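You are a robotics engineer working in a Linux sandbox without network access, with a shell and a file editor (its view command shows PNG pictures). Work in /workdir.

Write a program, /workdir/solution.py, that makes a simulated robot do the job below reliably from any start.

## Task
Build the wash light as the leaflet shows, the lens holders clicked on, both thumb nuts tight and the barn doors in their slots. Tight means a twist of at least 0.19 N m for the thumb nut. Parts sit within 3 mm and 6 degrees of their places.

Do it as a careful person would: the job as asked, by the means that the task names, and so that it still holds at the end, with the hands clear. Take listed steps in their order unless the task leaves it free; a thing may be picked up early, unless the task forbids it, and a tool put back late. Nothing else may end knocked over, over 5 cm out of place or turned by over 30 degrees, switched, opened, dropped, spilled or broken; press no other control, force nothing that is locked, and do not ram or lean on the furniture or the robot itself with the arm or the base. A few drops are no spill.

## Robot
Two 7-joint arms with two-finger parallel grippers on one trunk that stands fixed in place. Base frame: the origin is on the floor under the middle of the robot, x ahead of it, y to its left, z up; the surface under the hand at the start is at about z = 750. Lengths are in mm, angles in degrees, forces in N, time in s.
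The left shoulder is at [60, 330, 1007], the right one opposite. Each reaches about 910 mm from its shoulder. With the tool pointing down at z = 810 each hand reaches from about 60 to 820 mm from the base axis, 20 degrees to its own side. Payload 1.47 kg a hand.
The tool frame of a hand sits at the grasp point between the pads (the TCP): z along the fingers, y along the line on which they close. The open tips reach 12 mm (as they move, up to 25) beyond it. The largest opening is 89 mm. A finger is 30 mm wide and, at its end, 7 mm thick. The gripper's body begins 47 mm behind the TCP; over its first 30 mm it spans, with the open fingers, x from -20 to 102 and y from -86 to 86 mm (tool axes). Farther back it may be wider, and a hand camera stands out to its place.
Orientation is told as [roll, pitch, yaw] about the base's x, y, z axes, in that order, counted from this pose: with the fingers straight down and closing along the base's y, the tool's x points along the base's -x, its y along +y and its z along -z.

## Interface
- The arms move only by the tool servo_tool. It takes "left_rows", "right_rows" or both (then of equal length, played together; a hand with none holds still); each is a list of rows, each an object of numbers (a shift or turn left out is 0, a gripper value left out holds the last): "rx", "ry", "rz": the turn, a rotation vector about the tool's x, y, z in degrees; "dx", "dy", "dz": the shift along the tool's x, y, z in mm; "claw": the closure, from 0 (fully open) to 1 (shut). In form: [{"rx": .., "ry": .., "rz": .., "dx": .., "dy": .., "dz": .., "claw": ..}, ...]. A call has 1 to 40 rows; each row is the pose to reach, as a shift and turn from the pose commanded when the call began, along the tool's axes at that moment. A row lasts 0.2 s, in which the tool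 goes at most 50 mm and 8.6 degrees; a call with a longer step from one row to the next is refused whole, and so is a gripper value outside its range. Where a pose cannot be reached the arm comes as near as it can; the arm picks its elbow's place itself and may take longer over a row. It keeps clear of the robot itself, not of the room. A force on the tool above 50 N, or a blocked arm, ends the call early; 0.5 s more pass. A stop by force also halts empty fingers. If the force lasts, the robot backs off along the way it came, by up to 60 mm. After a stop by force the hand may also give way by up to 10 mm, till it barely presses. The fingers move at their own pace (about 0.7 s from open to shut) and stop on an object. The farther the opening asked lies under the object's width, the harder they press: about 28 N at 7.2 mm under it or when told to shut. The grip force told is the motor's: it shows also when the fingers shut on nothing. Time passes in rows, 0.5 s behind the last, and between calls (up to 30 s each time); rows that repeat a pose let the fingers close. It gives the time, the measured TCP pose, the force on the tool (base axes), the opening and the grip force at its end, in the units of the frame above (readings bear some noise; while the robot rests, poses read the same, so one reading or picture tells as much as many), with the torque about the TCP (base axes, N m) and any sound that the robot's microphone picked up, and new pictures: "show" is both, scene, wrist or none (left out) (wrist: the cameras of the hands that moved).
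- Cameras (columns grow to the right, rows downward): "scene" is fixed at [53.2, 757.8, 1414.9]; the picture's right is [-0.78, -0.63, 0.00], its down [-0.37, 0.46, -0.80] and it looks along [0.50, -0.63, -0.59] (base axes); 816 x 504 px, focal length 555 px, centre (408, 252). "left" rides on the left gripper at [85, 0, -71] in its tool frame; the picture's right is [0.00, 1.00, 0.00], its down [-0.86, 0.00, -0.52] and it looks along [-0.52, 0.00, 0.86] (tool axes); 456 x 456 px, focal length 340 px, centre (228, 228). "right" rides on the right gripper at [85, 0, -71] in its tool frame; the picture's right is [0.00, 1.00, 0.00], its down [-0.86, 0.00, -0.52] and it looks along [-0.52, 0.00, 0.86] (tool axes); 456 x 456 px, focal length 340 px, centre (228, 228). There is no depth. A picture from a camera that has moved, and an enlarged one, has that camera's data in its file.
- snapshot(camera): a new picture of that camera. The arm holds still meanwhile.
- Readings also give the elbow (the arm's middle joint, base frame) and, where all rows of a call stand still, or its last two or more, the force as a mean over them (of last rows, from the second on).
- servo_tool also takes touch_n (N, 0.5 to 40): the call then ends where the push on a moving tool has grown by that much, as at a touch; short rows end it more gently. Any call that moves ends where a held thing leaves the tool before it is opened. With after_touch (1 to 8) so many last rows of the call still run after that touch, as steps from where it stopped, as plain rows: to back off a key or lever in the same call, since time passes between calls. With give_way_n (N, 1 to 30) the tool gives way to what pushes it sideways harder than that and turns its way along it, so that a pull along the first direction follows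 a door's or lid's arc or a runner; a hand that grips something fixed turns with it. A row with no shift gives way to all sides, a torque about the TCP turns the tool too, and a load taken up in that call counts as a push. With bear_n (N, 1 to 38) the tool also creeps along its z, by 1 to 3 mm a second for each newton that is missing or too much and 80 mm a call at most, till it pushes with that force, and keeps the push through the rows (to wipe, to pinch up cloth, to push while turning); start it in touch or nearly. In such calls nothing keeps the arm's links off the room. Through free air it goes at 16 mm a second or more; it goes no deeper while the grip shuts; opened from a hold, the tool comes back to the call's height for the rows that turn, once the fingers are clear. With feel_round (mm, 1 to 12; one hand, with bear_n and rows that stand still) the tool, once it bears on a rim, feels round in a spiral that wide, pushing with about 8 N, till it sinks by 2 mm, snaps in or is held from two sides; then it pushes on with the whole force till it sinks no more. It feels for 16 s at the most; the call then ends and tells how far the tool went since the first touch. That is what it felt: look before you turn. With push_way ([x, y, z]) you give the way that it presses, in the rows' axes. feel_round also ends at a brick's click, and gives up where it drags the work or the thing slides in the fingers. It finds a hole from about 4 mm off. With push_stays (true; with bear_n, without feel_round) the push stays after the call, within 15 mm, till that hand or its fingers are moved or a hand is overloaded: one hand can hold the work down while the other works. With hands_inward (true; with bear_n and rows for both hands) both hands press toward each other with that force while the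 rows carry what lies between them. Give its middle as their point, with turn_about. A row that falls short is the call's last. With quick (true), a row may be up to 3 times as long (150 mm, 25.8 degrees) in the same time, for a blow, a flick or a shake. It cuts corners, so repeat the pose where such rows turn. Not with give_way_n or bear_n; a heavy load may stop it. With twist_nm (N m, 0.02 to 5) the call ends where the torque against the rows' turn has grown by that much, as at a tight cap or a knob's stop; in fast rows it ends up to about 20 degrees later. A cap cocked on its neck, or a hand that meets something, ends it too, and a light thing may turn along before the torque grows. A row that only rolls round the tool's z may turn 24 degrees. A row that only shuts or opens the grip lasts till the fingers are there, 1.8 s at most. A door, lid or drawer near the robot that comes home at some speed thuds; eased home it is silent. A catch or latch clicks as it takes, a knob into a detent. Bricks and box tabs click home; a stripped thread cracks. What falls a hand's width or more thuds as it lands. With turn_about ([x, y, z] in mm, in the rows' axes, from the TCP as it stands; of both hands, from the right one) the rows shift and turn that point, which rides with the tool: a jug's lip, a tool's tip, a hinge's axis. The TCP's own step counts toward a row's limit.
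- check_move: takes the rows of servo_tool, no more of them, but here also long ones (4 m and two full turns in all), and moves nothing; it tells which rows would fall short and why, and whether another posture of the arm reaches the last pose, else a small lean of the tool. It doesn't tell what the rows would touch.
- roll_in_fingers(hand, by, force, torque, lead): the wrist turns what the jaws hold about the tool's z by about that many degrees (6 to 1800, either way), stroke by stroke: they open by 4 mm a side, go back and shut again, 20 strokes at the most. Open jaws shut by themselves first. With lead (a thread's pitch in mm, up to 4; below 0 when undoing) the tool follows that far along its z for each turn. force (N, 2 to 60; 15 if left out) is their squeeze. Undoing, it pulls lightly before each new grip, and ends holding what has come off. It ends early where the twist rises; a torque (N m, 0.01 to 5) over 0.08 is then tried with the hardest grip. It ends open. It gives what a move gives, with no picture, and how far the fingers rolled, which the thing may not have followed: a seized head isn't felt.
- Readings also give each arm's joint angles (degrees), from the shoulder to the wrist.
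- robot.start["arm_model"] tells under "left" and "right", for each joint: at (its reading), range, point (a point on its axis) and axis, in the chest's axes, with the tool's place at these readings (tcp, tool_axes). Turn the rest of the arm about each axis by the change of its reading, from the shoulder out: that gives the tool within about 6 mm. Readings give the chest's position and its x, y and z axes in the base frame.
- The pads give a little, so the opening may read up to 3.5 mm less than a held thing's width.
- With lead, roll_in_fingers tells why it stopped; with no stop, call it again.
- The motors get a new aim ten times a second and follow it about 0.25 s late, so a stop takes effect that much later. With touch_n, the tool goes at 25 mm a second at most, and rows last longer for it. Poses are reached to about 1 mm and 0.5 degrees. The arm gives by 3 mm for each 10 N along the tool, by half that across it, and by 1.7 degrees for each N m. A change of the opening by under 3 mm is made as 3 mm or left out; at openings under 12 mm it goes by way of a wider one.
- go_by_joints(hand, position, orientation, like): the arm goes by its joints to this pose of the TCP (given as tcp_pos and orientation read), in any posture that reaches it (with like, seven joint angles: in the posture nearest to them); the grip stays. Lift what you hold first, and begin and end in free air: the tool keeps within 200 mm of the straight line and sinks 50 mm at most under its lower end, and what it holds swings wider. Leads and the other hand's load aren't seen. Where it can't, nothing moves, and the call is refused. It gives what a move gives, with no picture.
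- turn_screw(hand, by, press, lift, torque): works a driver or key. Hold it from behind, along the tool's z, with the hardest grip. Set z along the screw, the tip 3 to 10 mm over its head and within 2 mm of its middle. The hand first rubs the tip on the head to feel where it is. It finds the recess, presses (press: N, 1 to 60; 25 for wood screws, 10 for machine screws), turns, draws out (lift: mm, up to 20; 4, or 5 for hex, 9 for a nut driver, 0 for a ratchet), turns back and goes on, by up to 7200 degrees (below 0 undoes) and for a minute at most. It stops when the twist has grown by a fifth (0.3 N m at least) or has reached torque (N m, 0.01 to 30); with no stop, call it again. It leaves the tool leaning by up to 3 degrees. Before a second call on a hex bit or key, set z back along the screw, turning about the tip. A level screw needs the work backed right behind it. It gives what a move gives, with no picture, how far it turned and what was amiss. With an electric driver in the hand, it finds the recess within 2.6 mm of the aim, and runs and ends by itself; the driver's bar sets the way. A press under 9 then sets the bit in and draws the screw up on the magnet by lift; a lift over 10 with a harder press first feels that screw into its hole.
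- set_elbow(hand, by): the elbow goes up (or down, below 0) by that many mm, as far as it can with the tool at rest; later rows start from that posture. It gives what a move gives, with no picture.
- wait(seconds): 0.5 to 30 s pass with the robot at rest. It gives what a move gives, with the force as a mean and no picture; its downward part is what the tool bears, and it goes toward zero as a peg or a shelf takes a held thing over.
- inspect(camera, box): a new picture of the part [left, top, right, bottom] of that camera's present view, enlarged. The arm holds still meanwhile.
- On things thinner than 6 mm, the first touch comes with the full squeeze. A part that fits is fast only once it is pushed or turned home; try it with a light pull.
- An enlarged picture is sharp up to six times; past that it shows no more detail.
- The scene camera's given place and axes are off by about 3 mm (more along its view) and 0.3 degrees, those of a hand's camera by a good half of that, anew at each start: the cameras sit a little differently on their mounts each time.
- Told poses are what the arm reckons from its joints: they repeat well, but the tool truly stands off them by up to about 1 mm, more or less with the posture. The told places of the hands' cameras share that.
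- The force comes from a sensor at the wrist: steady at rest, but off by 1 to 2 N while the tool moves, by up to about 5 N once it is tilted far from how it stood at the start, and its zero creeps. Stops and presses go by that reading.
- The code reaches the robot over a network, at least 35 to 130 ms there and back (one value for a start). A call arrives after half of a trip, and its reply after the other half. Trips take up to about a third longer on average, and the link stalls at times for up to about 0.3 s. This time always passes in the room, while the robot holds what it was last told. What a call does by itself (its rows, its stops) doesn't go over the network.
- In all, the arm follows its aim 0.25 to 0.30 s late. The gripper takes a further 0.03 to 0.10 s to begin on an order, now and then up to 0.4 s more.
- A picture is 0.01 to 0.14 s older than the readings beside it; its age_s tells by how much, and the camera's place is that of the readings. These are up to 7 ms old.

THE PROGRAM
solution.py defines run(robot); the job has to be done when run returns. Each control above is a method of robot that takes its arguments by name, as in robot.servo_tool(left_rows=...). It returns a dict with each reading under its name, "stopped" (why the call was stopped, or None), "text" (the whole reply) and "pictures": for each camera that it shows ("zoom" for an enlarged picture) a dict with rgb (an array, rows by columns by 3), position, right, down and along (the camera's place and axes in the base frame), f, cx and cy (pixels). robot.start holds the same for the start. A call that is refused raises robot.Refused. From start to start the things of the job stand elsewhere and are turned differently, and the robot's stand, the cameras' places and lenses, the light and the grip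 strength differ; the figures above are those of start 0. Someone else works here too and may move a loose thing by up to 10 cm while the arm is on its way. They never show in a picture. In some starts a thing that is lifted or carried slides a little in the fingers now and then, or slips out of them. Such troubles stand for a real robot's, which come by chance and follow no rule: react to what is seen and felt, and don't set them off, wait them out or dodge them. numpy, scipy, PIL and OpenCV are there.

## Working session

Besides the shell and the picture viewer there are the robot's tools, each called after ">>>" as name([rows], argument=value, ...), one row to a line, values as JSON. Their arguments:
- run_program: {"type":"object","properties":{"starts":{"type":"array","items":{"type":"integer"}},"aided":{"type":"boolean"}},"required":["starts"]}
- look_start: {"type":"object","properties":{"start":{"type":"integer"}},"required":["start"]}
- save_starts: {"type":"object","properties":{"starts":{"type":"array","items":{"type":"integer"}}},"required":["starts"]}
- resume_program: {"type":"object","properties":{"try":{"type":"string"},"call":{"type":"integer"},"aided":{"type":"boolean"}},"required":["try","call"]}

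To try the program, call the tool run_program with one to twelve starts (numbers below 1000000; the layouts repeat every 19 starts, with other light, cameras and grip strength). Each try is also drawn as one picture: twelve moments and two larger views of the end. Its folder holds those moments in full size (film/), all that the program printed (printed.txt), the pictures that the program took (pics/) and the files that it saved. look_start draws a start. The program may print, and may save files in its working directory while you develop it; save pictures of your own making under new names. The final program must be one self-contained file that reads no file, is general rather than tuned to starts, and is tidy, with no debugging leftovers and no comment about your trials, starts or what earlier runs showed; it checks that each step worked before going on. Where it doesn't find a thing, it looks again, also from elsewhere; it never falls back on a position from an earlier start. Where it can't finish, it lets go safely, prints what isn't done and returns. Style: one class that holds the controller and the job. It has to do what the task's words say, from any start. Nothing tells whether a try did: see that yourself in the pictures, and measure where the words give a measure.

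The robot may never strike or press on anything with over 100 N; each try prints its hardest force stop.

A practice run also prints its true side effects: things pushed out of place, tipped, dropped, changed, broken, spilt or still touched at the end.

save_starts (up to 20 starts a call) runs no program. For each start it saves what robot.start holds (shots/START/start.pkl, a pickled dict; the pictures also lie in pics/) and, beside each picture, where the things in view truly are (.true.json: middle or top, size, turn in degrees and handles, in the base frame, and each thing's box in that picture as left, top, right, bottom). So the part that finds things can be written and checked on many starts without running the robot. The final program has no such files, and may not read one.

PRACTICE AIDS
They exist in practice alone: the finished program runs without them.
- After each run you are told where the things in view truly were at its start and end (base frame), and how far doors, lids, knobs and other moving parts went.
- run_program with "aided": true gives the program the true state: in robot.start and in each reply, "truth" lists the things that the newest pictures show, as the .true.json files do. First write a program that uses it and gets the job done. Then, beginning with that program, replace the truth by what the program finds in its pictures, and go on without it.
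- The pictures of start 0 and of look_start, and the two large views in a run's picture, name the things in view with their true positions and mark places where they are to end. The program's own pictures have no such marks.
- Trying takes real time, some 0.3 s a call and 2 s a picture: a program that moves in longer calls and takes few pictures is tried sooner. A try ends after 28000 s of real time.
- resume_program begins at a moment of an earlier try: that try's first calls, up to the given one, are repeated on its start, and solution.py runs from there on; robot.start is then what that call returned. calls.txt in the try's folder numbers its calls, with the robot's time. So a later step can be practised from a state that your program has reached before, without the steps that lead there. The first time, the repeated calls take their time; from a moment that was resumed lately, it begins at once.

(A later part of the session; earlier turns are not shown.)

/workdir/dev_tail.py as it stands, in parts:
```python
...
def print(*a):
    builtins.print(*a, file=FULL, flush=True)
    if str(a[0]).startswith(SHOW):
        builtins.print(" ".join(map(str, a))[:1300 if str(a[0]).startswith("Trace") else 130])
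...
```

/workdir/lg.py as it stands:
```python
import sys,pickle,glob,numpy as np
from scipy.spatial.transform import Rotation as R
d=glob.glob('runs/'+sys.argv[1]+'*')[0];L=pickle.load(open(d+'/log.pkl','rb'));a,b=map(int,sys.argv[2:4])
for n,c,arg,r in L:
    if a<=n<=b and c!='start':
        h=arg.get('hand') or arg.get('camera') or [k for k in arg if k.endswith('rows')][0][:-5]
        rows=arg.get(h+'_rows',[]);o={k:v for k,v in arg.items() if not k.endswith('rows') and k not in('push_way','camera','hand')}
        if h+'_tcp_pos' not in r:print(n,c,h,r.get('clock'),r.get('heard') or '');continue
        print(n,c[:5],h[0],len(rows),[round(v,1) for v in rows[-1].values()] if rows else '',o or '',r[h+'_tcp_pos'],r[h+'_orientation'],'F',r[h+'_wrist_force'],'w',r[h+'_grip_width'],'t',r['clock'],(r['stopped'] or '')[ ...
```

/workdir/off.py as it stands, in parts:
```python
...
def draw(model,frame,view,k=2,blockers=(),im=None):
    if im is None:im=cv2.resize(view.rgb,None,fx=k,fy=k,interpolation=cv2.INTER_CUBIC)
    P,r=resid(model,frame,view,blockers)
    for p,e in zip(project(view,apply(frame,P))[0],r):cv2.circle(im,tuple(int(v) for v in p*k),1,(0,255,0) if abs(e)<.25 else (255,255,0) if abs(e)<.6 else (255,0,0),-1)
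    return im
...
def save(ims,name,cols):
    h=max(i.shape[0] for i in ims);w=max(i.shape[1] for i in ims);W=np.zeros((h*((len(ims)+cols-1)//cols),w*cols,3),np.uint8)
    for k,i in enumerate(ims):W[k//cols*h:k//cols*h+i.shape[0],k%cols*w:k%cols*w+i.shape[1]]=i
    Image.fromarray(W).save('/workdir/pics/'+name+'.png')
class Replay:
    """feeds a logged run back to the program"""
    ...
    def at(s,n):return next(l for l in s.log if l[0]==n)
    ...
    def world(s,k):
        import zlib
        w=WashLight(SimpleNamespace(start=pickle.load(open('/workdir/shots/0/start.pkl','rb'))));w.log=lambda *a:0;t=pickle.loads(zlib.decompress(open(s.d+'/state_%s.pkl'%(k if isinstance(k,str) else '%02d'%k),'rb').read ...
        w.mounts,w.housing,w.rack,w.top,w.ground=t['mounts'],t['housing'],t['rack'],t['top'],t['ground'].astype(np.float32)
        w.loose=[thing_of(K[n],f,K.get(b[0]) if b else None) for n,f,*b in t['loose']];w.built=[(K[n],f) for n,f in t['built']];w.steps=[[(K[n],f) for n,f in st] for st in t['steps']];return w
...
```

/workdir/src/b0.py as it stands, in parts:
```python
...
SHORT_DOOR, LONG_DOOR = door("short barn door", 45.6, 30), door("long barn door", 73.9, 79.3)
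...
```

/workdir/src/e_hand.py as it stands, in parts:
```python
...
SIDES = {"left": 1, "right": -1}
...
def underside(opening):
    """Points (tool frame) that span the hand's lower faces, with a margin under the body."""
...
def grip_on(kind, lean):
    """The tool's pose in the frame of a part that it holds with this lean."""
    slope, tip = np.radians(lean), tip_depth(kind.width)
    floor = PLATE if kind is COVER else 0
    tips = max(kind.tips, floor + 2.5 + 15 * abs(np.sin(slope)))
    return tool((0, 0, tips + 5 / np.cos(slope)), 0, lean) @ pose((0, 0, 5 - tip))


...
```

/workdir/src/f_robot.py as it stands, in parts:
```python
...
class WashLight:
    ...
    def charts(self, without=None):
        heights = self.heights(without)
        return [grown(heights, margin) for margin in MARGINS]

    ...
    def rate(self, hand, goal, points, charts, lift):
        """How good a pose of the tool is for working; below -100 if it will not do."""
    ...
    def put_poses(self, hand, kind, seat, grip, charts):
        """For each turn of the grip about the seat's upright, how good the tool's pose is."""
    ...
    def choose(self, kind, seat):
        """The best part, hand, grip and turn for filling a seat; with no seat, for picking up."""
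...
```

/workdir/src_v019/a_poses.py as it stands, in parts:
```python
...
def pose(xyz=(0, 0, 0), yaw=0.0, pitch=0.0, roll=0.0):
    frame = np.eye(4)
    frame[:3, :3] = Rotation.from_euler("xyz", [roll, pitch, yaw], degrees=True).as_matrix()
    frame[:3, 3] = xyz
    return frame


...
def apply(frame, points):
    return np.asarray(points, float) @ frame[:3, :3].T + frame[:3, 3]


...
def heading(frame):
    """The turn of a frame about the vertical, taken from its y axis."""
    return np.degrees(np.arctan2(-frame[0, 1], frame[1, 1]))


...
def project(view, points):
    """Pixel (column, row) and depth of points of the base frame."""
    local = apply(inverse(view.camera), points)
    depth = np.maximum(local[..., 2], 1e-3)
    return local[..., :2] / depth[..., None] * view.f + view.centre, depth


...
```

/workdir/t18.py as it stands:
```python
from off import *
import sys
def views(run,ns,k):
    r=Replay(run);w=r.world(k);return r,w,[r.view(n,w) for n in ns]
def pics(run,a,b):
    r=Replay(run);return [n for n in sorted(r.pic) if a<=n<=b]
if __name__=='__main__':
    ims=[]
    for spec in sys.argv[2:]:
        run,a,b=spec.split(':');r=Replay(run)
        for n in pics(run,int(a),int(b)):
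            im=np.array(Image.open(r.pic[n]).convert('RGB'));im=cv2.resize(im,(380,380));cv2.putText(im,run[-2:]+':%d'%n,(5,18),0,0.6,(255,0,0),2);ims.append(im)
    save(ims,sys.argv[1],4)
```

View /workdir/pics/m1.png

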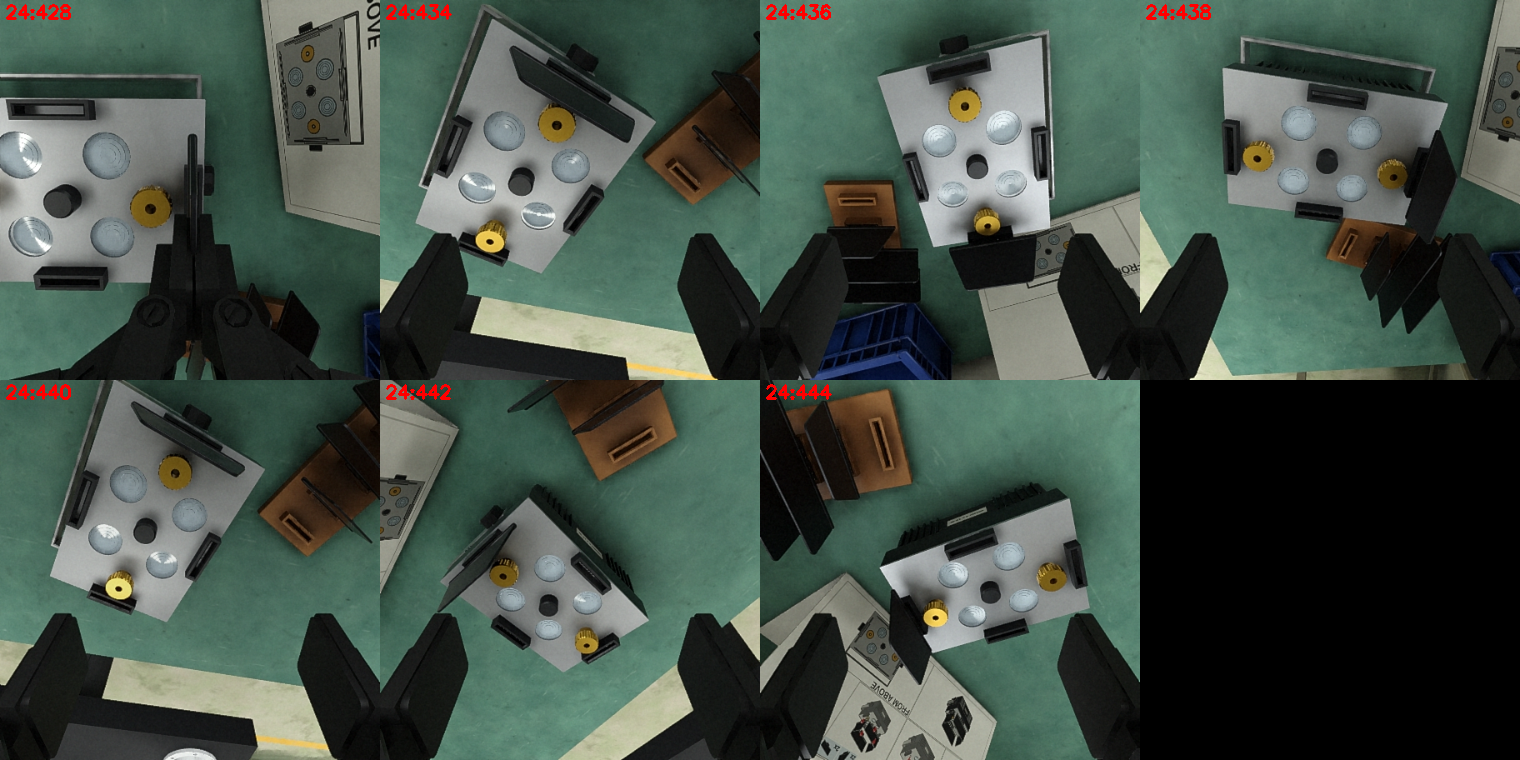

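```bash
cd /workdir; grep -n "SHORT_DOOR, LONG" src_v016/*.py src_v019/*.py | head; grep -n -A8 "^def door" src_v019/b0.py; cat > t20.py <<'E'
from off import *
from t18 import *
r,w,vs=views('023_start24',[434,436,438,440,442,444],'b434')
f=w.housing@pose((86,0,89),90)
print(f[:3,3])
ims=[]
for v in vs:
    im=draw(SHORT_DOOR.model,f,v,4)
    c=(project(v,apply(f,(0,0,40)))[0]*4).astype(int)
    im=np.pad(im,((300,300),(300,300),(0,0)))[c[1]+20:c[1]+580,c[0]+20:c[0]+580]
    ims.append(np.clip(255*(im/255.)**.6,0,255).astype(np.uint8))
save(ims,'m2',3)
E
python3 t20.py
```

```text
src_v016/b0.py:114:SHORT_DOOR, LONG_DOOR = door("short barn door", 46.3, 31), door("long barn door", 74.3, 79)
src_v019/b0.py:114:SHORT_DOOR, LONG_DOOR = door("short barn door", 45.6, 30), door("long barn door", 73.9, 79.3)
45:def door(name, half_foot, half_top):
46-    model = [block(half_foot, 1, 17.5, 71.6, tone=-1, flare=half_top - half_foot),
47-             block(half_foot, 2.5, 13.3, 18.5, bevel=1, tone=-1), block(20, 2, 0, 15, tone=-1)]
48-    return SimpleNamespace(name=name, colour="black", length=half_top, model=model,
49-                           solid=[block(max(half_foot, half_top), 3, 0, 72)],
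50-                           width=2.0, tips=44.0, opening=17, foot=11.0, foot_width=40.0,
51-                           entry=11.0, entered=4.0, stop=0.0, turns=HALF_TURN, symmetry=HALF_TURN)
52-
53-
[ 753.54 -170.94  839.02]
```

View /workdir/pics/m2.png

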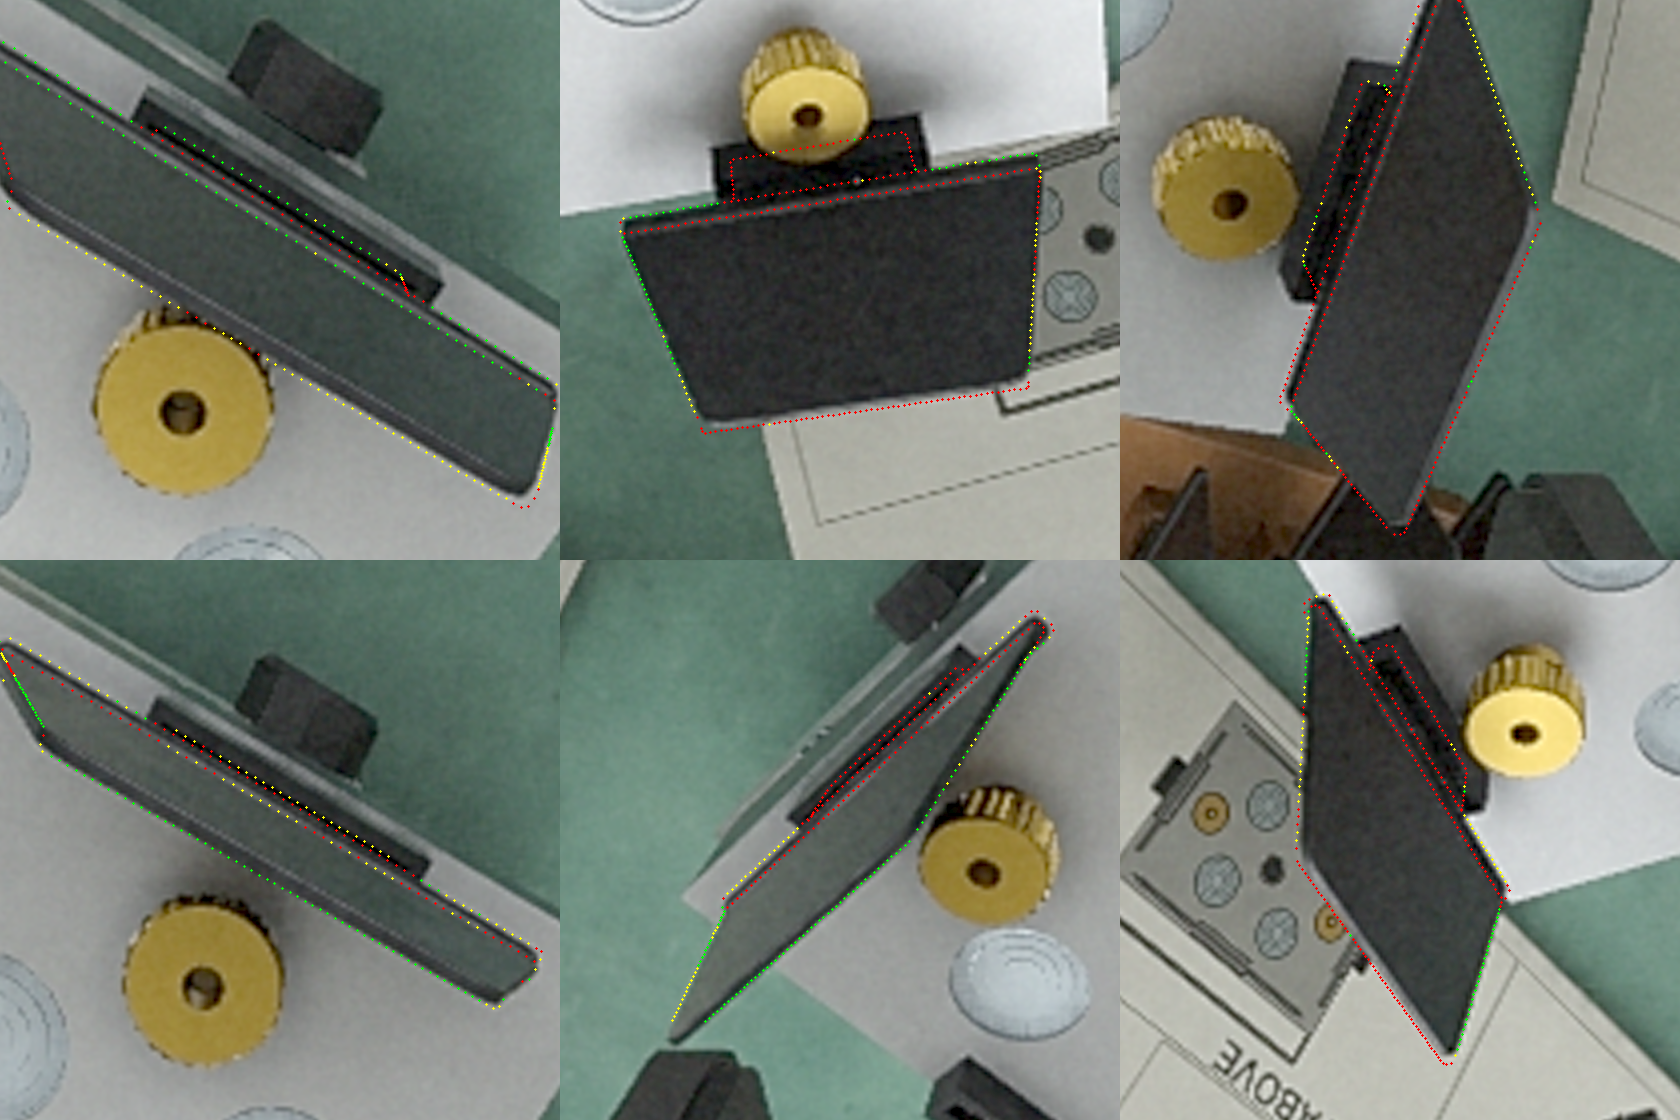

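```bash
cd /workdir; grep -n "" runs/023_start30/full.txt | tail -75 | cut -c1-200
```

```text
170:  search thumb nut [410. -93. 801.]
171:  locate 1.04 [410. -99. 760.] 0
172:  noted thumb nut [410. -99. 760.] tilt 0
173:12 thumb nut right [410. -99.] 0
174:  spot [-0.1  0.5] 0.8 68
175:  spot [-0.4  0.7] 0.71 65
176:  [328] grip [410.8, -98.3, 783.0] F [-0.2, 0.3, 0.8] w 26.0 j [ -2  13  35 139 -14  32 119] 
177:  TRUE held cover spacer [ 1.9 -0.2 53.8] tilt 0 0
178:  held [-0.09  0.03  0.16  0.06 -0.    0.  ] 0.86 77
179:  work [-0.09  1.15 -0.27  0.04] 0.88 388 [0.04 0.03 0.06 0.03]
180:  [334] down 5.5 off [ 0.5 -0.2] [547.1, 16.1, 877.4] F [0.4, 0.5, 1.5] w 26.0 j [  1  38  45  91 -29  64  48] 
181:  end 5.5
182:  placed [ 0.13 -0.26  4.7  -0.   -0.  ] 0.83 71 [0.38 0.1  0.6  0.3  0.01]
183:mark 13 call 337 t 905.5
184:  work [ 0.07  0.06 -0.35 -0.06] 0.89 442 [0.04 0.03 0.06 0.03]
185:  placed [ 0.18 -0.39  5.04 -0.   -0.  ] 0.81 70 [0.35 0.09 0.51 0.3  0.01]
186:  [342] roll [546.2, 15.9, 875.4] F [0.2, 1.0, 0.8] w 38.8 j [ 40  29  -5  93   3  58 149] fingers rolled: 1020.0 strokes: 7
187:  [344] roll [545.7, 15.2, 875.4] F [-0.1, 1.0, 1.2] w 39.6 j [ 46  29 -12  94   7  57 156] fingers rolled: 910.0 strokes: 6
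188:  [346] roll [545.8, 15.2, 877.3] F [-0.3, 0.8, 1.2] w 38.4 j [ 22  30  16  93 -10  58  -7] fingers rolled: 232.0 strokes: 5 stopped: the twist at the wrist rose to the torque asked for
189:  work [-0.27 -0.4  -0.41 -0.11] 0.88 436 [0.04 0.03 0.06 0.03]
190:  placed [ 0.27 -0.46 -0.82  0.   -0.  ] 0.81 60 [0.41 0.1  0.59 0.3  0.01]
191:mark 13 call 349 t 1085.8
192:  rack [ 0.1  0.4 -1.  -0.1] 0.82 386
193:  rack [ 0.   0.1 -0.3 -0.4] 0.64 215
194:  [354] grip [565.5, -246.8, 833.0] F [0.4, 0.6, 0.9] w 2.0 j [ -4  19  14 117  -6  45 -81] 
195:  shown [ 0.14 -0.21 -1.1  -0.13 -0.08] 0.73 202
196:  work [ 0.32  0.13 -0.1   0.01] 0.8 460 [0.05 0.05 0.11 0.05]
197:  [372] down 1.1 off [-0.3  0.1] [519.4, 13.0, 907.9] F [0.0, 1.0, 1.5] w 2.0 j [  7  27  36  97 -17  62 -48] 
198:  end 1.1
199:  placed [-0.25  0.98  2.19  0.5  -1.23] 0.8 212 [0.15 0.15 0.4  0.12 0.13]
200:mark 14 call 376 t 1146.3
201:  rack [ 0.6  0.1 -0.6  0.5] 0.82 437
202:  rack [-0.4 -0.4 -1.1 -0. ] 0.77 327
203:  [381] grip [605.4, -243.1, 832.4] F [0.0, 0.6, 1.3] w 2.0 j [-13  27  24 107 -14  49 -76] 
204:  shown [ 0.59 -0.56 -1.49 -0.08  0.12] 0.75 209
205:  [399] down 1.4 off [-0.3 -0.1] [460.4, 199.4, 818.3] F [0.4, 0.7, 1.8] w 2.0 j [ 35  51  28  71 -24  64 125] 
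206:  search short barn door [460. 200. 786.]
207:  locate 1.01 [426. 180. 753.] 92
208:  noted short barn door [426. 180. 753.] tilt 92
209:take up short barn door ('left', 'foot', 18.1, 40, 56, 'slant', 2)
210:  spot [0.4 0.2] 0.92 285
211:  [418] touch [459.7, 200.1, 773.4] F [0.1, 0.0, 1.0] w 45.6 j [-12  13  29 140 -16  28  61] 
212:  [419] grip [459.6, 200.4, 774.0] F [-0.3, 1.2, 2.4] w 40.0 j [-12  13  29 140 -16  28  61] 
213:  [428] grip [391.6, -64.2, 1066.7] F [2.4, -0.9, 0.1] w 2.0 j [-28 -60  43 149  85  67 -10] 
214:  TRUE held short barn door [-0.1 -0.8 -1.9] tilt 45 45
215:  shown [ 0.7  -0.32 -2.36 -0.22  0.21] 0.74 203
216:  TRUE held short barn door [-1.1  0.1  1.7] tilt 0 0
217:  work [ 0.74 -0.57  0.3  -0.  ] 0.83 398 [0.06 0.04 0.12 0.06]
218:  [445] down 1.0 off [0.1 0.1] [691.9, 20.7, 905.3] F [0.6, 1.6, 1.5] w 2.0 j [-139  -58  139   53   59   79  -91] 
219:  end 1.0
220:  placed [ 1.38 -0.34 -1.54  0.3   1.43] 0.5 113 [0.12 0.19 0.79 0.11 0.12]
221:  work [-0.45 -0.41 -0.45 -0.03] 0.78 611 [0.06 0.04 0.11 0.04]
222:  placed [ 1.8   0.   -1.18  0.33  1.45] 0.49 111 [0.12 0.2  0.8  0.11 0.12]
223:Trying again: it does not sit right.
224:mark 14 call 451 t 1322.3
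225:  search short barn door [692.  28. 875.]
226:  locate 0.52 [690.  28. 872.] 1
227:  locate 0.52 [690.  28. 872.] 1
228:  locate 0.52 [690.  28. 872.] 1
229:  locate 0.56 [692.  28. 874.] 4
230:  locate 0.56 [692.  28. 874.] 4
231:  locate 0.56 [692.  28. 874.] 4
232:  locate 0.49 [691.  28. 872.] 1
233:  locate 0.49 [691.  28. 872.] 1
234:  locate 0.49 [691.  28. 872.] 1
235:  locate 0.31 [1056.  460.  774.] 75
236:  locate 0.43 [1048.  458.  779.] 107
237:  locate 0.43 [1048.  458.  779.] 107
238:mark 14 call 505 t 1522.7
239:  locate 0.25 [1055.  379.  778.] 79
240:  locate 0.25 [1055.  379.  778.] 79
241:  locate 0.25 [1055.  379.  778.] 79
242:Trying again: the short barn door is not to be seen.
243:mark 14 call 509 t 1531.3
244:Not done: long barn door not built in, long barn door not built in, short barn door not built in
```

```bash
cd /workdir; head -48 runs/023_start24/full.txt | cut -c1-200 | head -5; grep -n -B12 -A30 "TRUE held cover spacer" runs/023_start24/full.txt | head -90 | cut -c1-200
```

```text
calib right [ 1.03 -1.36 -0.01  0.05 -0.43  1.55  0.62 -0.03 -0.02 -0.03] 1.0
calib left [ 1.32 -1.47  0.1  -0.    1.44 -2.17  1.8   0.02  0.07  0.06] 1.0
stock [('n door', 679, -316), ('n door', 715, -334), ('n door', 750, -352), ('n door', 786, -370), ('cover', 735, 256), ('holder', 770, 54), ('holder', 624, 10), ('holder', 544, 207), ('holder', 475, 
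0 lens holder right [624.  10.] 0
  spot [ 0.1 -0.1] 0.99 98
100-  spot [0.5 0.2] 0.9 73
101-  [197] grip [483.4, 145.8, 785.3] F [-0.1, -0.6, 0.2] w 16.0 j [42 45  9 83 -8 53 68] 
102-  held [-0.01  0.19  0.05 -0.12  0.    0.  ] 0.98 40
103-  work [ 0.11  0.11 -0.14  0.  ] 0.86 249 [0.06 0.05 0.13 0.06]
104-  [203] down 21.0 off [-0.5  0. ] [728.3, -165.5, 862.2] F [-0.1, -0.2, 0.7] w 16.0 j [  -2   56   32   57  -27   74 -110] 
105-  end 21.0
106-  placed [ 0.34  0.72 -0.61 -0.   -0.  ] 0.94 34 [0.48 0.42 1.15 0.3  0.01]
107-mark 9 call 206 t 449.9
108-9 spacer right [529.  -5.] 0
109-  spot [0.1 0.6] 0.98 79
110-  spot [-0.2  0.1] 0.95 77
111-  [211] grip [529.6, -3.5, 785.2] F [0.0, -0.1, 0.2] w 16.0 j [  5  38  35 102 -29  48 -82] 
112:  TRUE held cover spacer [ 9.6  0.1 13.9] tilt 16 0
113-  held [-0.01 -0.37 -1.7  -0.01  0.    0.  ] 0.24 10
114-  work [-0.21  0.13 -0.01 -0.01] 0.83 230 [0.08 0.05 0.13 0.07]
115-  [218] down 47.5 off [-0.7  0.4] [612.7, -133.4, 888.7] F [3.0, 0.7, -0.4] w 15.7 j [ 7 27 15 94 -8 60 40] 
116-  [219] bear 5 {'give_way_n': 1} [613.1, -133.3, 888.6] F [0.7, -1.5, 5.7] w 15.7 j [ 7 28 15 93 -8 61 39] 
117-  [220] bear 8 {'feel_round': 3} [615.7, -132.3, 885.2] F [0.6, -0.5, 1.8] w 15.7 j [ 8 29 14 93 -9 61 41] the right : [2.5, 1.0, -3.2] stopped in row 10 (right hand): it sank and bears again, or 
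118-  [221] bear 8 {'feel_round': 6} [621.8, -134.2, 877.4] F [2.2, -0.1, -0.1] w 15.7 j [  9  30  14  91 -10  60  40] the right : [5.9, -1.7, -7.4] stopped in row 10 (right hand): it sank and bears a
119-  end 36.2
120:  TRUE held cover spacer [ 4.2 -0.3  4. ] tilt 67 0
121-  held [ 0.01 -0.02  2.03  0.05 -0.    0.  ] 0.21 9
122-  work [ 0.42  0.14 -0.16 -0.03] 0.83 238 [0.08 0.05 0.13 0.07]
123-  [227] down 45.1 off [-0.3  0.1] [612.4, -133.4, 886.1] F [0.1, -0.4, 0.5] w 15.7 j [ 8 27 14 95 -7 59 39] 
124-  [228] bear 5 {'give_way_n': 1} [612.6, -133.2, 886.0] F [-2.0, -0.7, 5.1] w 15.7 j [ 8 28 14 94 -8 59 39] 
125-  [229] bear 8 {'feel_round': 3} [614.8, -125.4, 880.4] F [0.0, 0.9, 0.8] w 15.7 j [ 8 28 14 94 -7 58 40] the right : [2.0, 7.8, -5.7] stopped in row 10 (right hand): it sank and bears again, or i
126-  [230] bear 8 {'feel_round': 6} [611.7, -114.0, 867.6] F [0.5, -0.1, 0.8] w 15.7 j [11 30 13 94 -8 57 42] the right : [-2.9, 9.4, -8.5] stopped in row 10 (right hand): it sank and bears again, or
127-  end 26.6
128-  placed [-1.24  0.22  6.66  0.    0.  ] 0.14 5 [0.69 0.35 1.26 0.3  0.01]
129-  work [-0.07 -0.05 -0.01  0.09] 0.88 247 [0.08 0.05 0.14 0.07]
130-  placed [-1.27  0.84  6.43  0.   -0.  ] 0.25 9 [0.68 0.39 1.24 0.3  0.01]
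131-Trying again: it does not sit right.
132-mark 9 call 234 t 533.8
133-  search spacer [ 612. -133.  821.]
134-  locate 0.98 [ 605. -114.  821.] 1
135-  noted spacer [ 605. -114.  821.] tilt 1
136-take up spacer ('right', 'side', 8.3, 16, 32, 'slant', 1)
137-  spot [ 0.  -0.1] 0.8 65
138-  [249] grip [597.0, -108.7, 837.6] F [0.0, -0.3, 0.0] w 16.0 j [ 9 31 15 98 -9 53 64] 
139-  [254] down -1.0 off [-0.5  0.1] [480.3, -150.4, 781.3] F [0.1, -0.5, 0.0] w 16.0 j [ 17  16   6 131  -3  33 116] 
140-  search spacer [ 480. -160.  765.]
141-  locate 1.15 [ 480. -160.  765.] 180
142-  noted spacer [ 480. -160.  765.] tilt 0
143-9 spacer right [ 480. -160.] 0
144-  spot [-0.1  0.5] 1.0 80
145-  spot [-0.3  0. ] 0.93 74
146-  [271] grip [479.5, -160.2, 785.2] F [0.3, -0.6, 0.1] w 15.7 j [  15   15    7  132   -4   33 -109] 
147-  held [-0.05  0.15 -0.67 -0.29 -0.    0.  ] 0.95 38
148-  work [-0.25 -0.28  0.    0.  ] 0.89 260 [0.07 0.05 0.13 0.06]
149-  [279] down 21.9 off [-0.3 -0.2] [612.0, -133.7, 862.4] F [2.4, -0.1, 0.6] w 15.7 j [ 36  30 -19  96  12  56  42] 
150-  end 21.9
--
176-  spot [-0.3 -0.4] 0.91 83
177-  [330] grip [440.3, -44.8, 783.2] F [0.3, 0.3, 0.0] w 25.9 j [  0  23  37 126 -23  37 -22] 
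178-DROP 332 thumb nut share 0.43 in housing frame [-164.  106.   12.]
179-Trying again: it slipped out of the fingers.
180-mark 11 call 334 t 760.3
181-  search thumb nut [563.   1. 775.]
182-  locate 1.12 [552.  -1. 760.] 1
183-  noted thumb nut [552.  -1. 760.] tilt 1
184-11 thumb nut right [552.  -1.] 0
185-  spot [-0.   0.5] 0.88 75
186-  spot [ 0.3 -0. ] 0.88 80
187-  [352] grip [552.7, -0.5, 783.3] F [0.1, -0.5, 0.7] w 25.3 j [  35   36   -2   98    2   46 -114] 
188:  TRUE held cover spacer [-0.5 -0.2 53.9] tilt 0 0
189-  held [-0.08  0.13  1.66  0.1   0.    0.  ] 0.9 81
190-  work [ 0.25 -1.04  0.04 -0.02] 0.86 347 [0.04 0.04 0.07 0.04]
191-  [358] down 7.7 off [0.  0.2] [728.1, -164.9, 881.7] F [0.0, -0.5, -0.2] w 25.3 j [  17   51   -6   56    5   73 -124] 
192-  end 7.7
193-  placed [ 0.34 -0.7   4.41  0.    0.  ] 0.85 74 [0.28 0.26 0.61 0.3  0.01]
194-mark 12 call 361 t 818.4
195-  work [ 0.04 -0.03 -0.02  0.09] 0.89 408 [0.04 0.04 0.08 0.04]
196-  placed [ 0.4  -0.68  4.6   0.    0.  ] 0.87 76 [0.25 0.25 0.49 0.3  0.01]
197-  [366] roll [727.7, -164.8, 877.0] F [0.4, 0.0, -0.1] w 38.4 j [ 19  51 -10  56   8  72  56] fingers rolled: 1080.0 strokes: 7
198-  [368] roll [727.9, -164.6, 876.1] F [-0.1, -0.1, 0.1] w 38.4 j [ 26  54 -24  55  19  75 162] fingers rolled: 1010.0 strokes: 7
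199-  [370] roll [727.8, -164.8, 878.7] F [-0.2, -0.1, 0.0] w 38.4 j [ 19  51 -10  56   8  73  82] fingers rolled: 84.0 strokes: 3 stopped: the twist at the wrist rose to the torque asked for
200-  work [ 0.22  0.11 -0.25 -0.01] 0.89 403 [0.04 0.04 0.08 0.04]
201-  placed [ 0.41 -0.77 -1.32  0.    0.  ] 0.88 66 [0.28 0.26 0.54 0.3  0.01]
202-mark 12 call 374 t 981.6
203-12 thumb nut right [735.  -8.] 8
204-  spot [ 0.1 -0.7] 0.88 68
205-  spot [-0.1  0.1] 0.93 81
206-  [379] grip [732.7, -10.8, 783.3] F [-0.4, -0.2, -0.2] w 25.6 j [ 21  67   9  46  -6  60 -18] 
207-DROP 381 thumb nut share 0.50 in housing frame [-13. 129.  87.]
208-Trying again: it slipped out of the fingers.
209-mark 12 call 383 t 998.5
210-  search thumb nut [672. -28. 857.]
211-  locate 1.07 [678. -23. 760.] 1
212-  noted thumb nut [678. -23. 760.] tilt 1
213-12 thumb nut right [678. -23.] 0
```

```bash
cd /workdir; python3 lg.py 023_start24 207 218 | cut -c1-230; python3 t18.py m1 023_start24:207:225 023_start30:440:462; python3 - <<'E'
from off import *
r=Replay('023_start30')
for n in range(436,456):
    try:l=r.at(n)
    except: continue
    for t in l[3]['truth']:
        if 'short' in t['name']: print(n,t)
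r=Replay('023_start24')
for n in range(207,226):
    l=r.at(n)
    for t in l[3]['truth']:
        if 'spacer' in t['name']: print(n,t)
E
```

```text
207 servo r 15 [254.0, -28.2, 57.1, 0.2, 0.0, -0.4, 0.6]  [529.3, -4.9, 850.2] [-0.2, -0.1, -45.0] F [0.0, -0.4, 0.3] w 36.0 t 453.8  
208 servo r 1 [0.0] {'show': 'wrist'} [529.3, -5.1, 850.1] [-0.2, -0.1, -45.0] F [0.2, -0.5, 0.3] w 36.0 t 454.6  
209 servo r 14 [0.6, 1.0, 64.8, -0.2, 0.1, -0.0] {'touch_n': 6} [529.7, -3.4, 785.3] [0.1, -0.2, -44.9] F [-0.1, -0.2, 0.3] w 36.0 t 458.0  
210 servo r 1 [0.0] {'show': 'wrist'} [529.5, -3.5, 785.2] [0.1, -0.2, -44.9] F [0.1, -0.4, 0.6] w 36.0 t 458.8  
211 servo r 1 [1.0]  [529.6, -3.5, 785.2] [0.1, -0.2, -44.9] F [0.0, -0.1, 0.2] w 16.0 t 459.9  
212 servo r 5 [-0.1, 0.0, -25.0, 0.0, -0.0, 0.0]  [529.6, -4.2, 810.3] [0.1, -0.2, -45.0] F [0.0, -0.3, 0.2] w 16.0 t 461.5  
213 servo r 24 [-150.2, -33.0, -89.3, 0.5, -0.3, 149.9]  [613.1, -133.7, 899.6] [-0.1, -0.3, 165.1] F [-0.1, 0.1, 0.9] w 15.7 t 467.0  
214 servo r 1 [-1.0, 0.2, -0.5, -0.2, 0.1, 0.0] {'touch_n': 10} [611.0, -133.2, 900.4] [0.3, 0.0, 165.2] F [0.6, -0.3, -0.1] w 15.7 t 467.9  
215 servo r 1 [0.0] {'show': 'wrist'} [611.0, -133.3, 900.1] [0.3, -0.1, 165.2] F [0.4, -0.1, 0.1] w 15.7 t 468.7  
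216 servo r 3 [0.9, -0.1, 9.9, 0.2, -0.1, 0.1]  [614.4, -133.9, 895.4] [-0.3, 0.1, 164.7] F [0.7, -1.5, 7.1] w 15.7 t 470.0  
217 servo r 1 [-2.6, 0.3, 6.2, -0.4, -0.3, -0.4]  [615.2, -134.0, 894.0] [0.0, 0.5, 165.0] F [4.9, -1.5, 12.2] w 15.7 t 470.7  
218 servo r 21 [-3.6, 0.4, 30.8, -0.1, -0.7, -0.1] {'touch_n': 4} [612.7, -133.4, 888.7] [0.3, -0.2, 165.1] F [3.0, 0.7, -0.4] w 15.7 t 472.0 stopped in row 4 (right hand): the force on the tool changed 
443 {'name': 'short barn door', 'centre': [691.0, 29.0, 898.0], 'yaw': -85.0, 'tilt': 0}
443 {'name': 'short barn door', 'centre': [520.0, 13.0, 875.0], 'yaw': -85.0, 'tilt': 0}
451 {'name': 'short barn door', 'centre': [691.0, 28.0, 875.0], 'yaw': -85.0, 'tilt': 0}
451 {'name': 'short barn door', 'centre': [520.0, 13.0, 875.0], 'yaw': -85.0, 'tilt': 0}
453 {'name': 'short barn door', 'centre': [691.0, 28.0, 875.0], 'yaw': -85.0, 'tilt': 0}
453 {'name': 'short barn door', 'centre': [520.0, 13.0, 875.0], 'yaw': -85.0, 'tilt': 0}
455 {'name': 'short barn door', 'centre': [691.0, 28.0, 875.0], 'yaw': -85.0, 'tilt': 0}
455 {'name': 'short barn door', 'centre': [520.0, 13.0, 875.0], 'yaw': -85.0, 'tilt': 0}
208 {'name': 'cover spacer', 'centre': [728.0, -164.0, 821.0], 'yaw': 25.0, 'tilt': 0}
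208 {'name': 'cover spacer', 'centre': [530.0, -4.0, 765.0], 'yaw': -138.0, 'tilt': 0}
210 {'name': 'cover spacer', 'centre': [728.0, -164.0, 821.0], 'yaw': 25.0, 'tilt': 0}
210 {'name': 'cover spacer', 'centre': [530.0, -4.0, 765.0], 'yaw': -138.0, 'tilt': 0}
215 {'name': 'cover spacer', 'centre': [728.0, -164.0, 821.0], 'yaw': 25.0, 'tilt': 0}
215 {'name': 'cover spacer', 'centre': [620.0, -136.0, 866.0], 'yaw': 65.0, 'tilt': 16}
225 {'name': 'cover spacer', 'centre': [728.0, -164.0, 821.0], 'yaw': 25.0, 'tilt': 0}
225 {'name': 'cover spacer', 'centre': [615.0, -134.0, 876.0], 'yaw': 71.0, 'tilt': 67}
```

View /workdir/pics/m1.png

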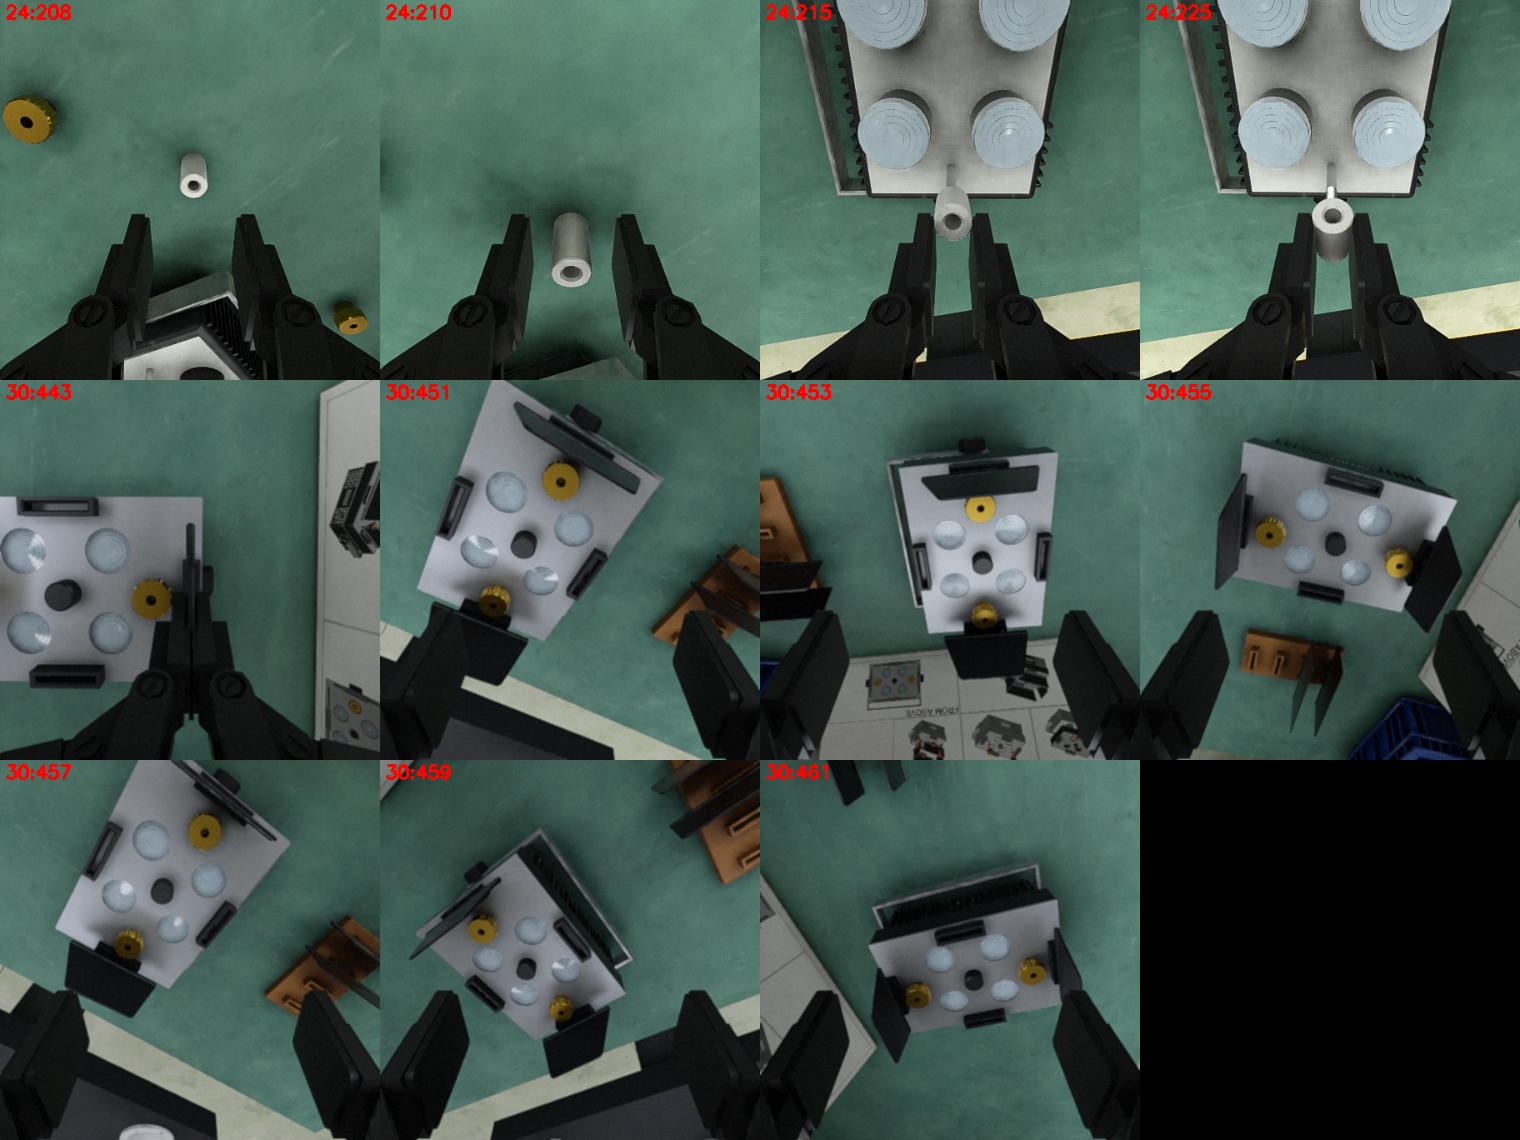

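```bash
cd /workdir; grep -n "draw" runs/02*/full.txt | head; python3 - <<'E'
import glob,re,collections,numpy as np
S=collections.defaultdict(list)
for f in sorted(glob.glob('runs/01[4-9]*/full.txt')+glob.glob('runs/02*/full.txt')):
    kind=None
    for l in open(f):
        m=re.match(r'\d+ (lens holder|lens|spacer|cover|thumb nut|short barn door|long barn door) ',l)
        if m:kind=m.group(1)
        m=re.match(r'  held \[(.*)\] (\S+) (\d+)',l)
        if m:S[kind].append((float(m.group(2)),int(m.group(3)),f[5:16],m.group(1)))
for k,v in S.items():
    v.sort();print(k,len(v),np.percentile([x[0] for x in v],[5,25,50]));[print('   ',x) for x in v[:5]]
E
cat > t21.py <<'E'
from off import *
r=Replay('023_start30');w=r.world('13');w.parked=set()
w.readings.update(r.at(349)[3])
print(w.housing[:3,3],heading(w.housing),w.rack[:3,3],heading(w.rack))
for kind,seat in w.steps[-1]:
    c=w.choose(kind,w.housing@seat);print(kind.name,(w.housing@seat)[:3,3],c and (c.hand,c.score))
    if c is None:
        for hand in SIDES:
            for lean in w.LEANS:
                g=grip_on(kind,lean)
                print(hand,lean,{k:round(v,1) for k,v in w.put_poses(hand,kind,w.housing@seat,g,w.charts()).items()},[(round(w.rate(hand,t.frame@pose(yaw=turn)@g,underside(kind.opening),w.charts(t),w.LOOK),1)) for t in w.loose if t.kind is kind for turn in (0,180)])
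E
python3 t21.py
```

```text
runs/023_start30/full.txt:128:  draw [-33.  19.   0.] 85.75029528382504 305.29534528472993
spacer 23 [0.304 0.94  0.98 ]
    (0.21, 9, '023_start24', ' 0.01 -0.02  2.03  0.05 -0.    0.  ')
    (0.24, 10, '023_start24', '-0.01 -0.37 -1.7  -0.01  0.    0.  ')
    (0.88, 37, '023_start30', '-0.02 -0.   -0.25 -0.1  -0.    0.  ')
    (0.9, 35, '022_start28', '-0.04  0.06  0.04 -0.01  0.    0.  ')
    (0.9, 37, '020_start20', '-0.03 -0.15 -0.5  -0.1  -0.    0.  ')
cover 11 [0.87 0.88 0.9 ]
    (0.87, 601, '020_start23', '-0.12 -0.11  0.08  0.14 -0.06  0.18')
    (0.87, 610, '020_start29', '-0.1   0.18 -0.09  0.11 -0.   -0.07')
    (0.88, 555, '020_start26', '-0.17 -0.07  0.07  0.07 -0.07  0.08')
    (0.88, 621, '021_start29', '-0.1  -0.05 -0.07  0.13 -0.01 -0.1 ')
    (0.89, 555, '021_start23', ' 0.03 -0.24 -0.19  0.17 -0.03  0.06')
lens holder 32 [0.481  0.9575 1.    ]
    (0.47, 43, '022_start21', ' 0.    0.59  2.36 -0.1  -0.   -0.  ')
    (0.47, 44, '022_start28', ' 0.01 -0.31  2.47 -0.08 -0.    0.  ')
    (0.49, 40, '022_start31', '-0.03 -0.53 -0.06 -0.02 -0.    0.  ')
    (0.82, 59, '023_start24', '-0.08  0.16  0.26 -0.39 -0.   -0.  ')
    (0.85, 68, '022_start21', '-0.19  0.35  0.33  0.14 -0.    0.  ')
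lens 32 [0.7685 0.89   0.915 ]
    (0.72, 63, '022_start21', ' 0.03 -0.04  0.3  -0.1   0.    0.  ')
    (0.73, 74, '023_start27', '-0.14  0.28  0.8   0.62 -0.   -0.  ')
    (0.8, 80, '023_start30', ' 0.09  0.08 -0.22 -0.33 -0.    0.  ')
    (0.8, 82, '022_start31', '-0.15 -0.05  1.07  0.67  0.   -0.  ')
    (0.88, 87, '023_start22', ' 0.11  0.01 -0.27 -0.42  0.    0.  ')
thumb nut 6 [0.83  0.86  0.875]
    (0.82, 71, '023_start27', '-0.11  0.2   0.07  0.06  0.   -0.  ')
    (0.86, 77, '023_start30', '-0.09  0.03  0.16  0.06 -0.    0.  ')
    (0.86, 78, '023_start30', '-0.06  0.02  0.04  0.04  0.    0.  ')
    (0.89, 77, '023_start27', '-0.08  0.19  0.26  0.04 -0.    0.  ')
    (0.89, 78, '023_start24', '-0.08  0.2   0.27  0.04  0.   -0.  ')
[604.83  21.18 749.59] -174.90264542609006 [ 625.01 -242.61  750.  ] -85.27141120733674
long barn door [599.68  78.95 838.59] ('right', np.float64(11.188070666315252))
long barn door [609.99 -36.59 838.59] ('right', np.float64(12.48463246051771))
short barn door [690.49  28.82 838.59] None
left 0 {0: np.float64(-1000.0), 180: np.float64(-1000.0)} [-1000.0, -1000.0, -1000.0, -1000.0]
left 8 {0: np.float64(-1000.0), 180: np.float64(5.3)} [-1000.0, -1000.0, -1000.0, -1000.0]
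left -8 {0: np.float64(5.3), 180: np.float64(-1000.0)} [-1000.0, -1000.0, -1000.0, -1000.0]
left 16 {0: np.float64(-1000.0), 180: np.float64(6.6)} [-1000.0, -1000.0, -1000.0, -1000.0]
left -16 {0: np.float64(6.6), 180: np.float64(-1000.0)} [-1000.0, -1000.0, -1000.0, -1000.0]
left 24 {0: np.float64(-1000.0), 180: np.float64(6.7)} [-1000.0, -1000.0, -1000.0, -1000.0]
left 32 {0: np.float64(-1000.0), 180: np.float64(6.7)} [-1000.0, -1000.0, -1000.0, -1000.0]
right 0 {0: np.float64(-1000.0), 180: np.float64(-1000.0)} [np.float64(6.0), np.float64(6.0), np.float64(6.0), np.float64(6.0)]
right 8 {0: np.float64(-1000.0), 180: np.float64(-1000.0)} [np.float64(6.0), np.float64(6.0), np.float64(6.0), np.float64(6.0)]
right -8 {0: np.float64(-1000.0), 180: np.float64(-1000.0)} [np.float64(6.0), np.float64(6.0), np.float64(6.0), np.float64(6.0)]
right 16 {0: np.float64(-1000.0), 180: np.float64(-1000.0)} [np.float64(6.0), np.float64(6.0), np.float64(6.0), np.float64(6.0)]
right -16 {0: np.float64(-1000.0), 180: np.float64(-1000.0)} [np.float64(6.0), np.float64(6.0), np.float64(6.0), np.float64(6.0)]
right 24 {0: np.float64(5.3), 180: np.float64(-1000.0)} [-1000.0, -1000.0, -1000.0, -1000.0]
right 32 {0: np.float64(6.1), 180: np.float64(-1000.0)} [-1000.0, -1000.0, -1000.0, -1000.0]
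short barn door [519.17  13.54 838.59] ('right', np.float64(12.48463246051771))
```

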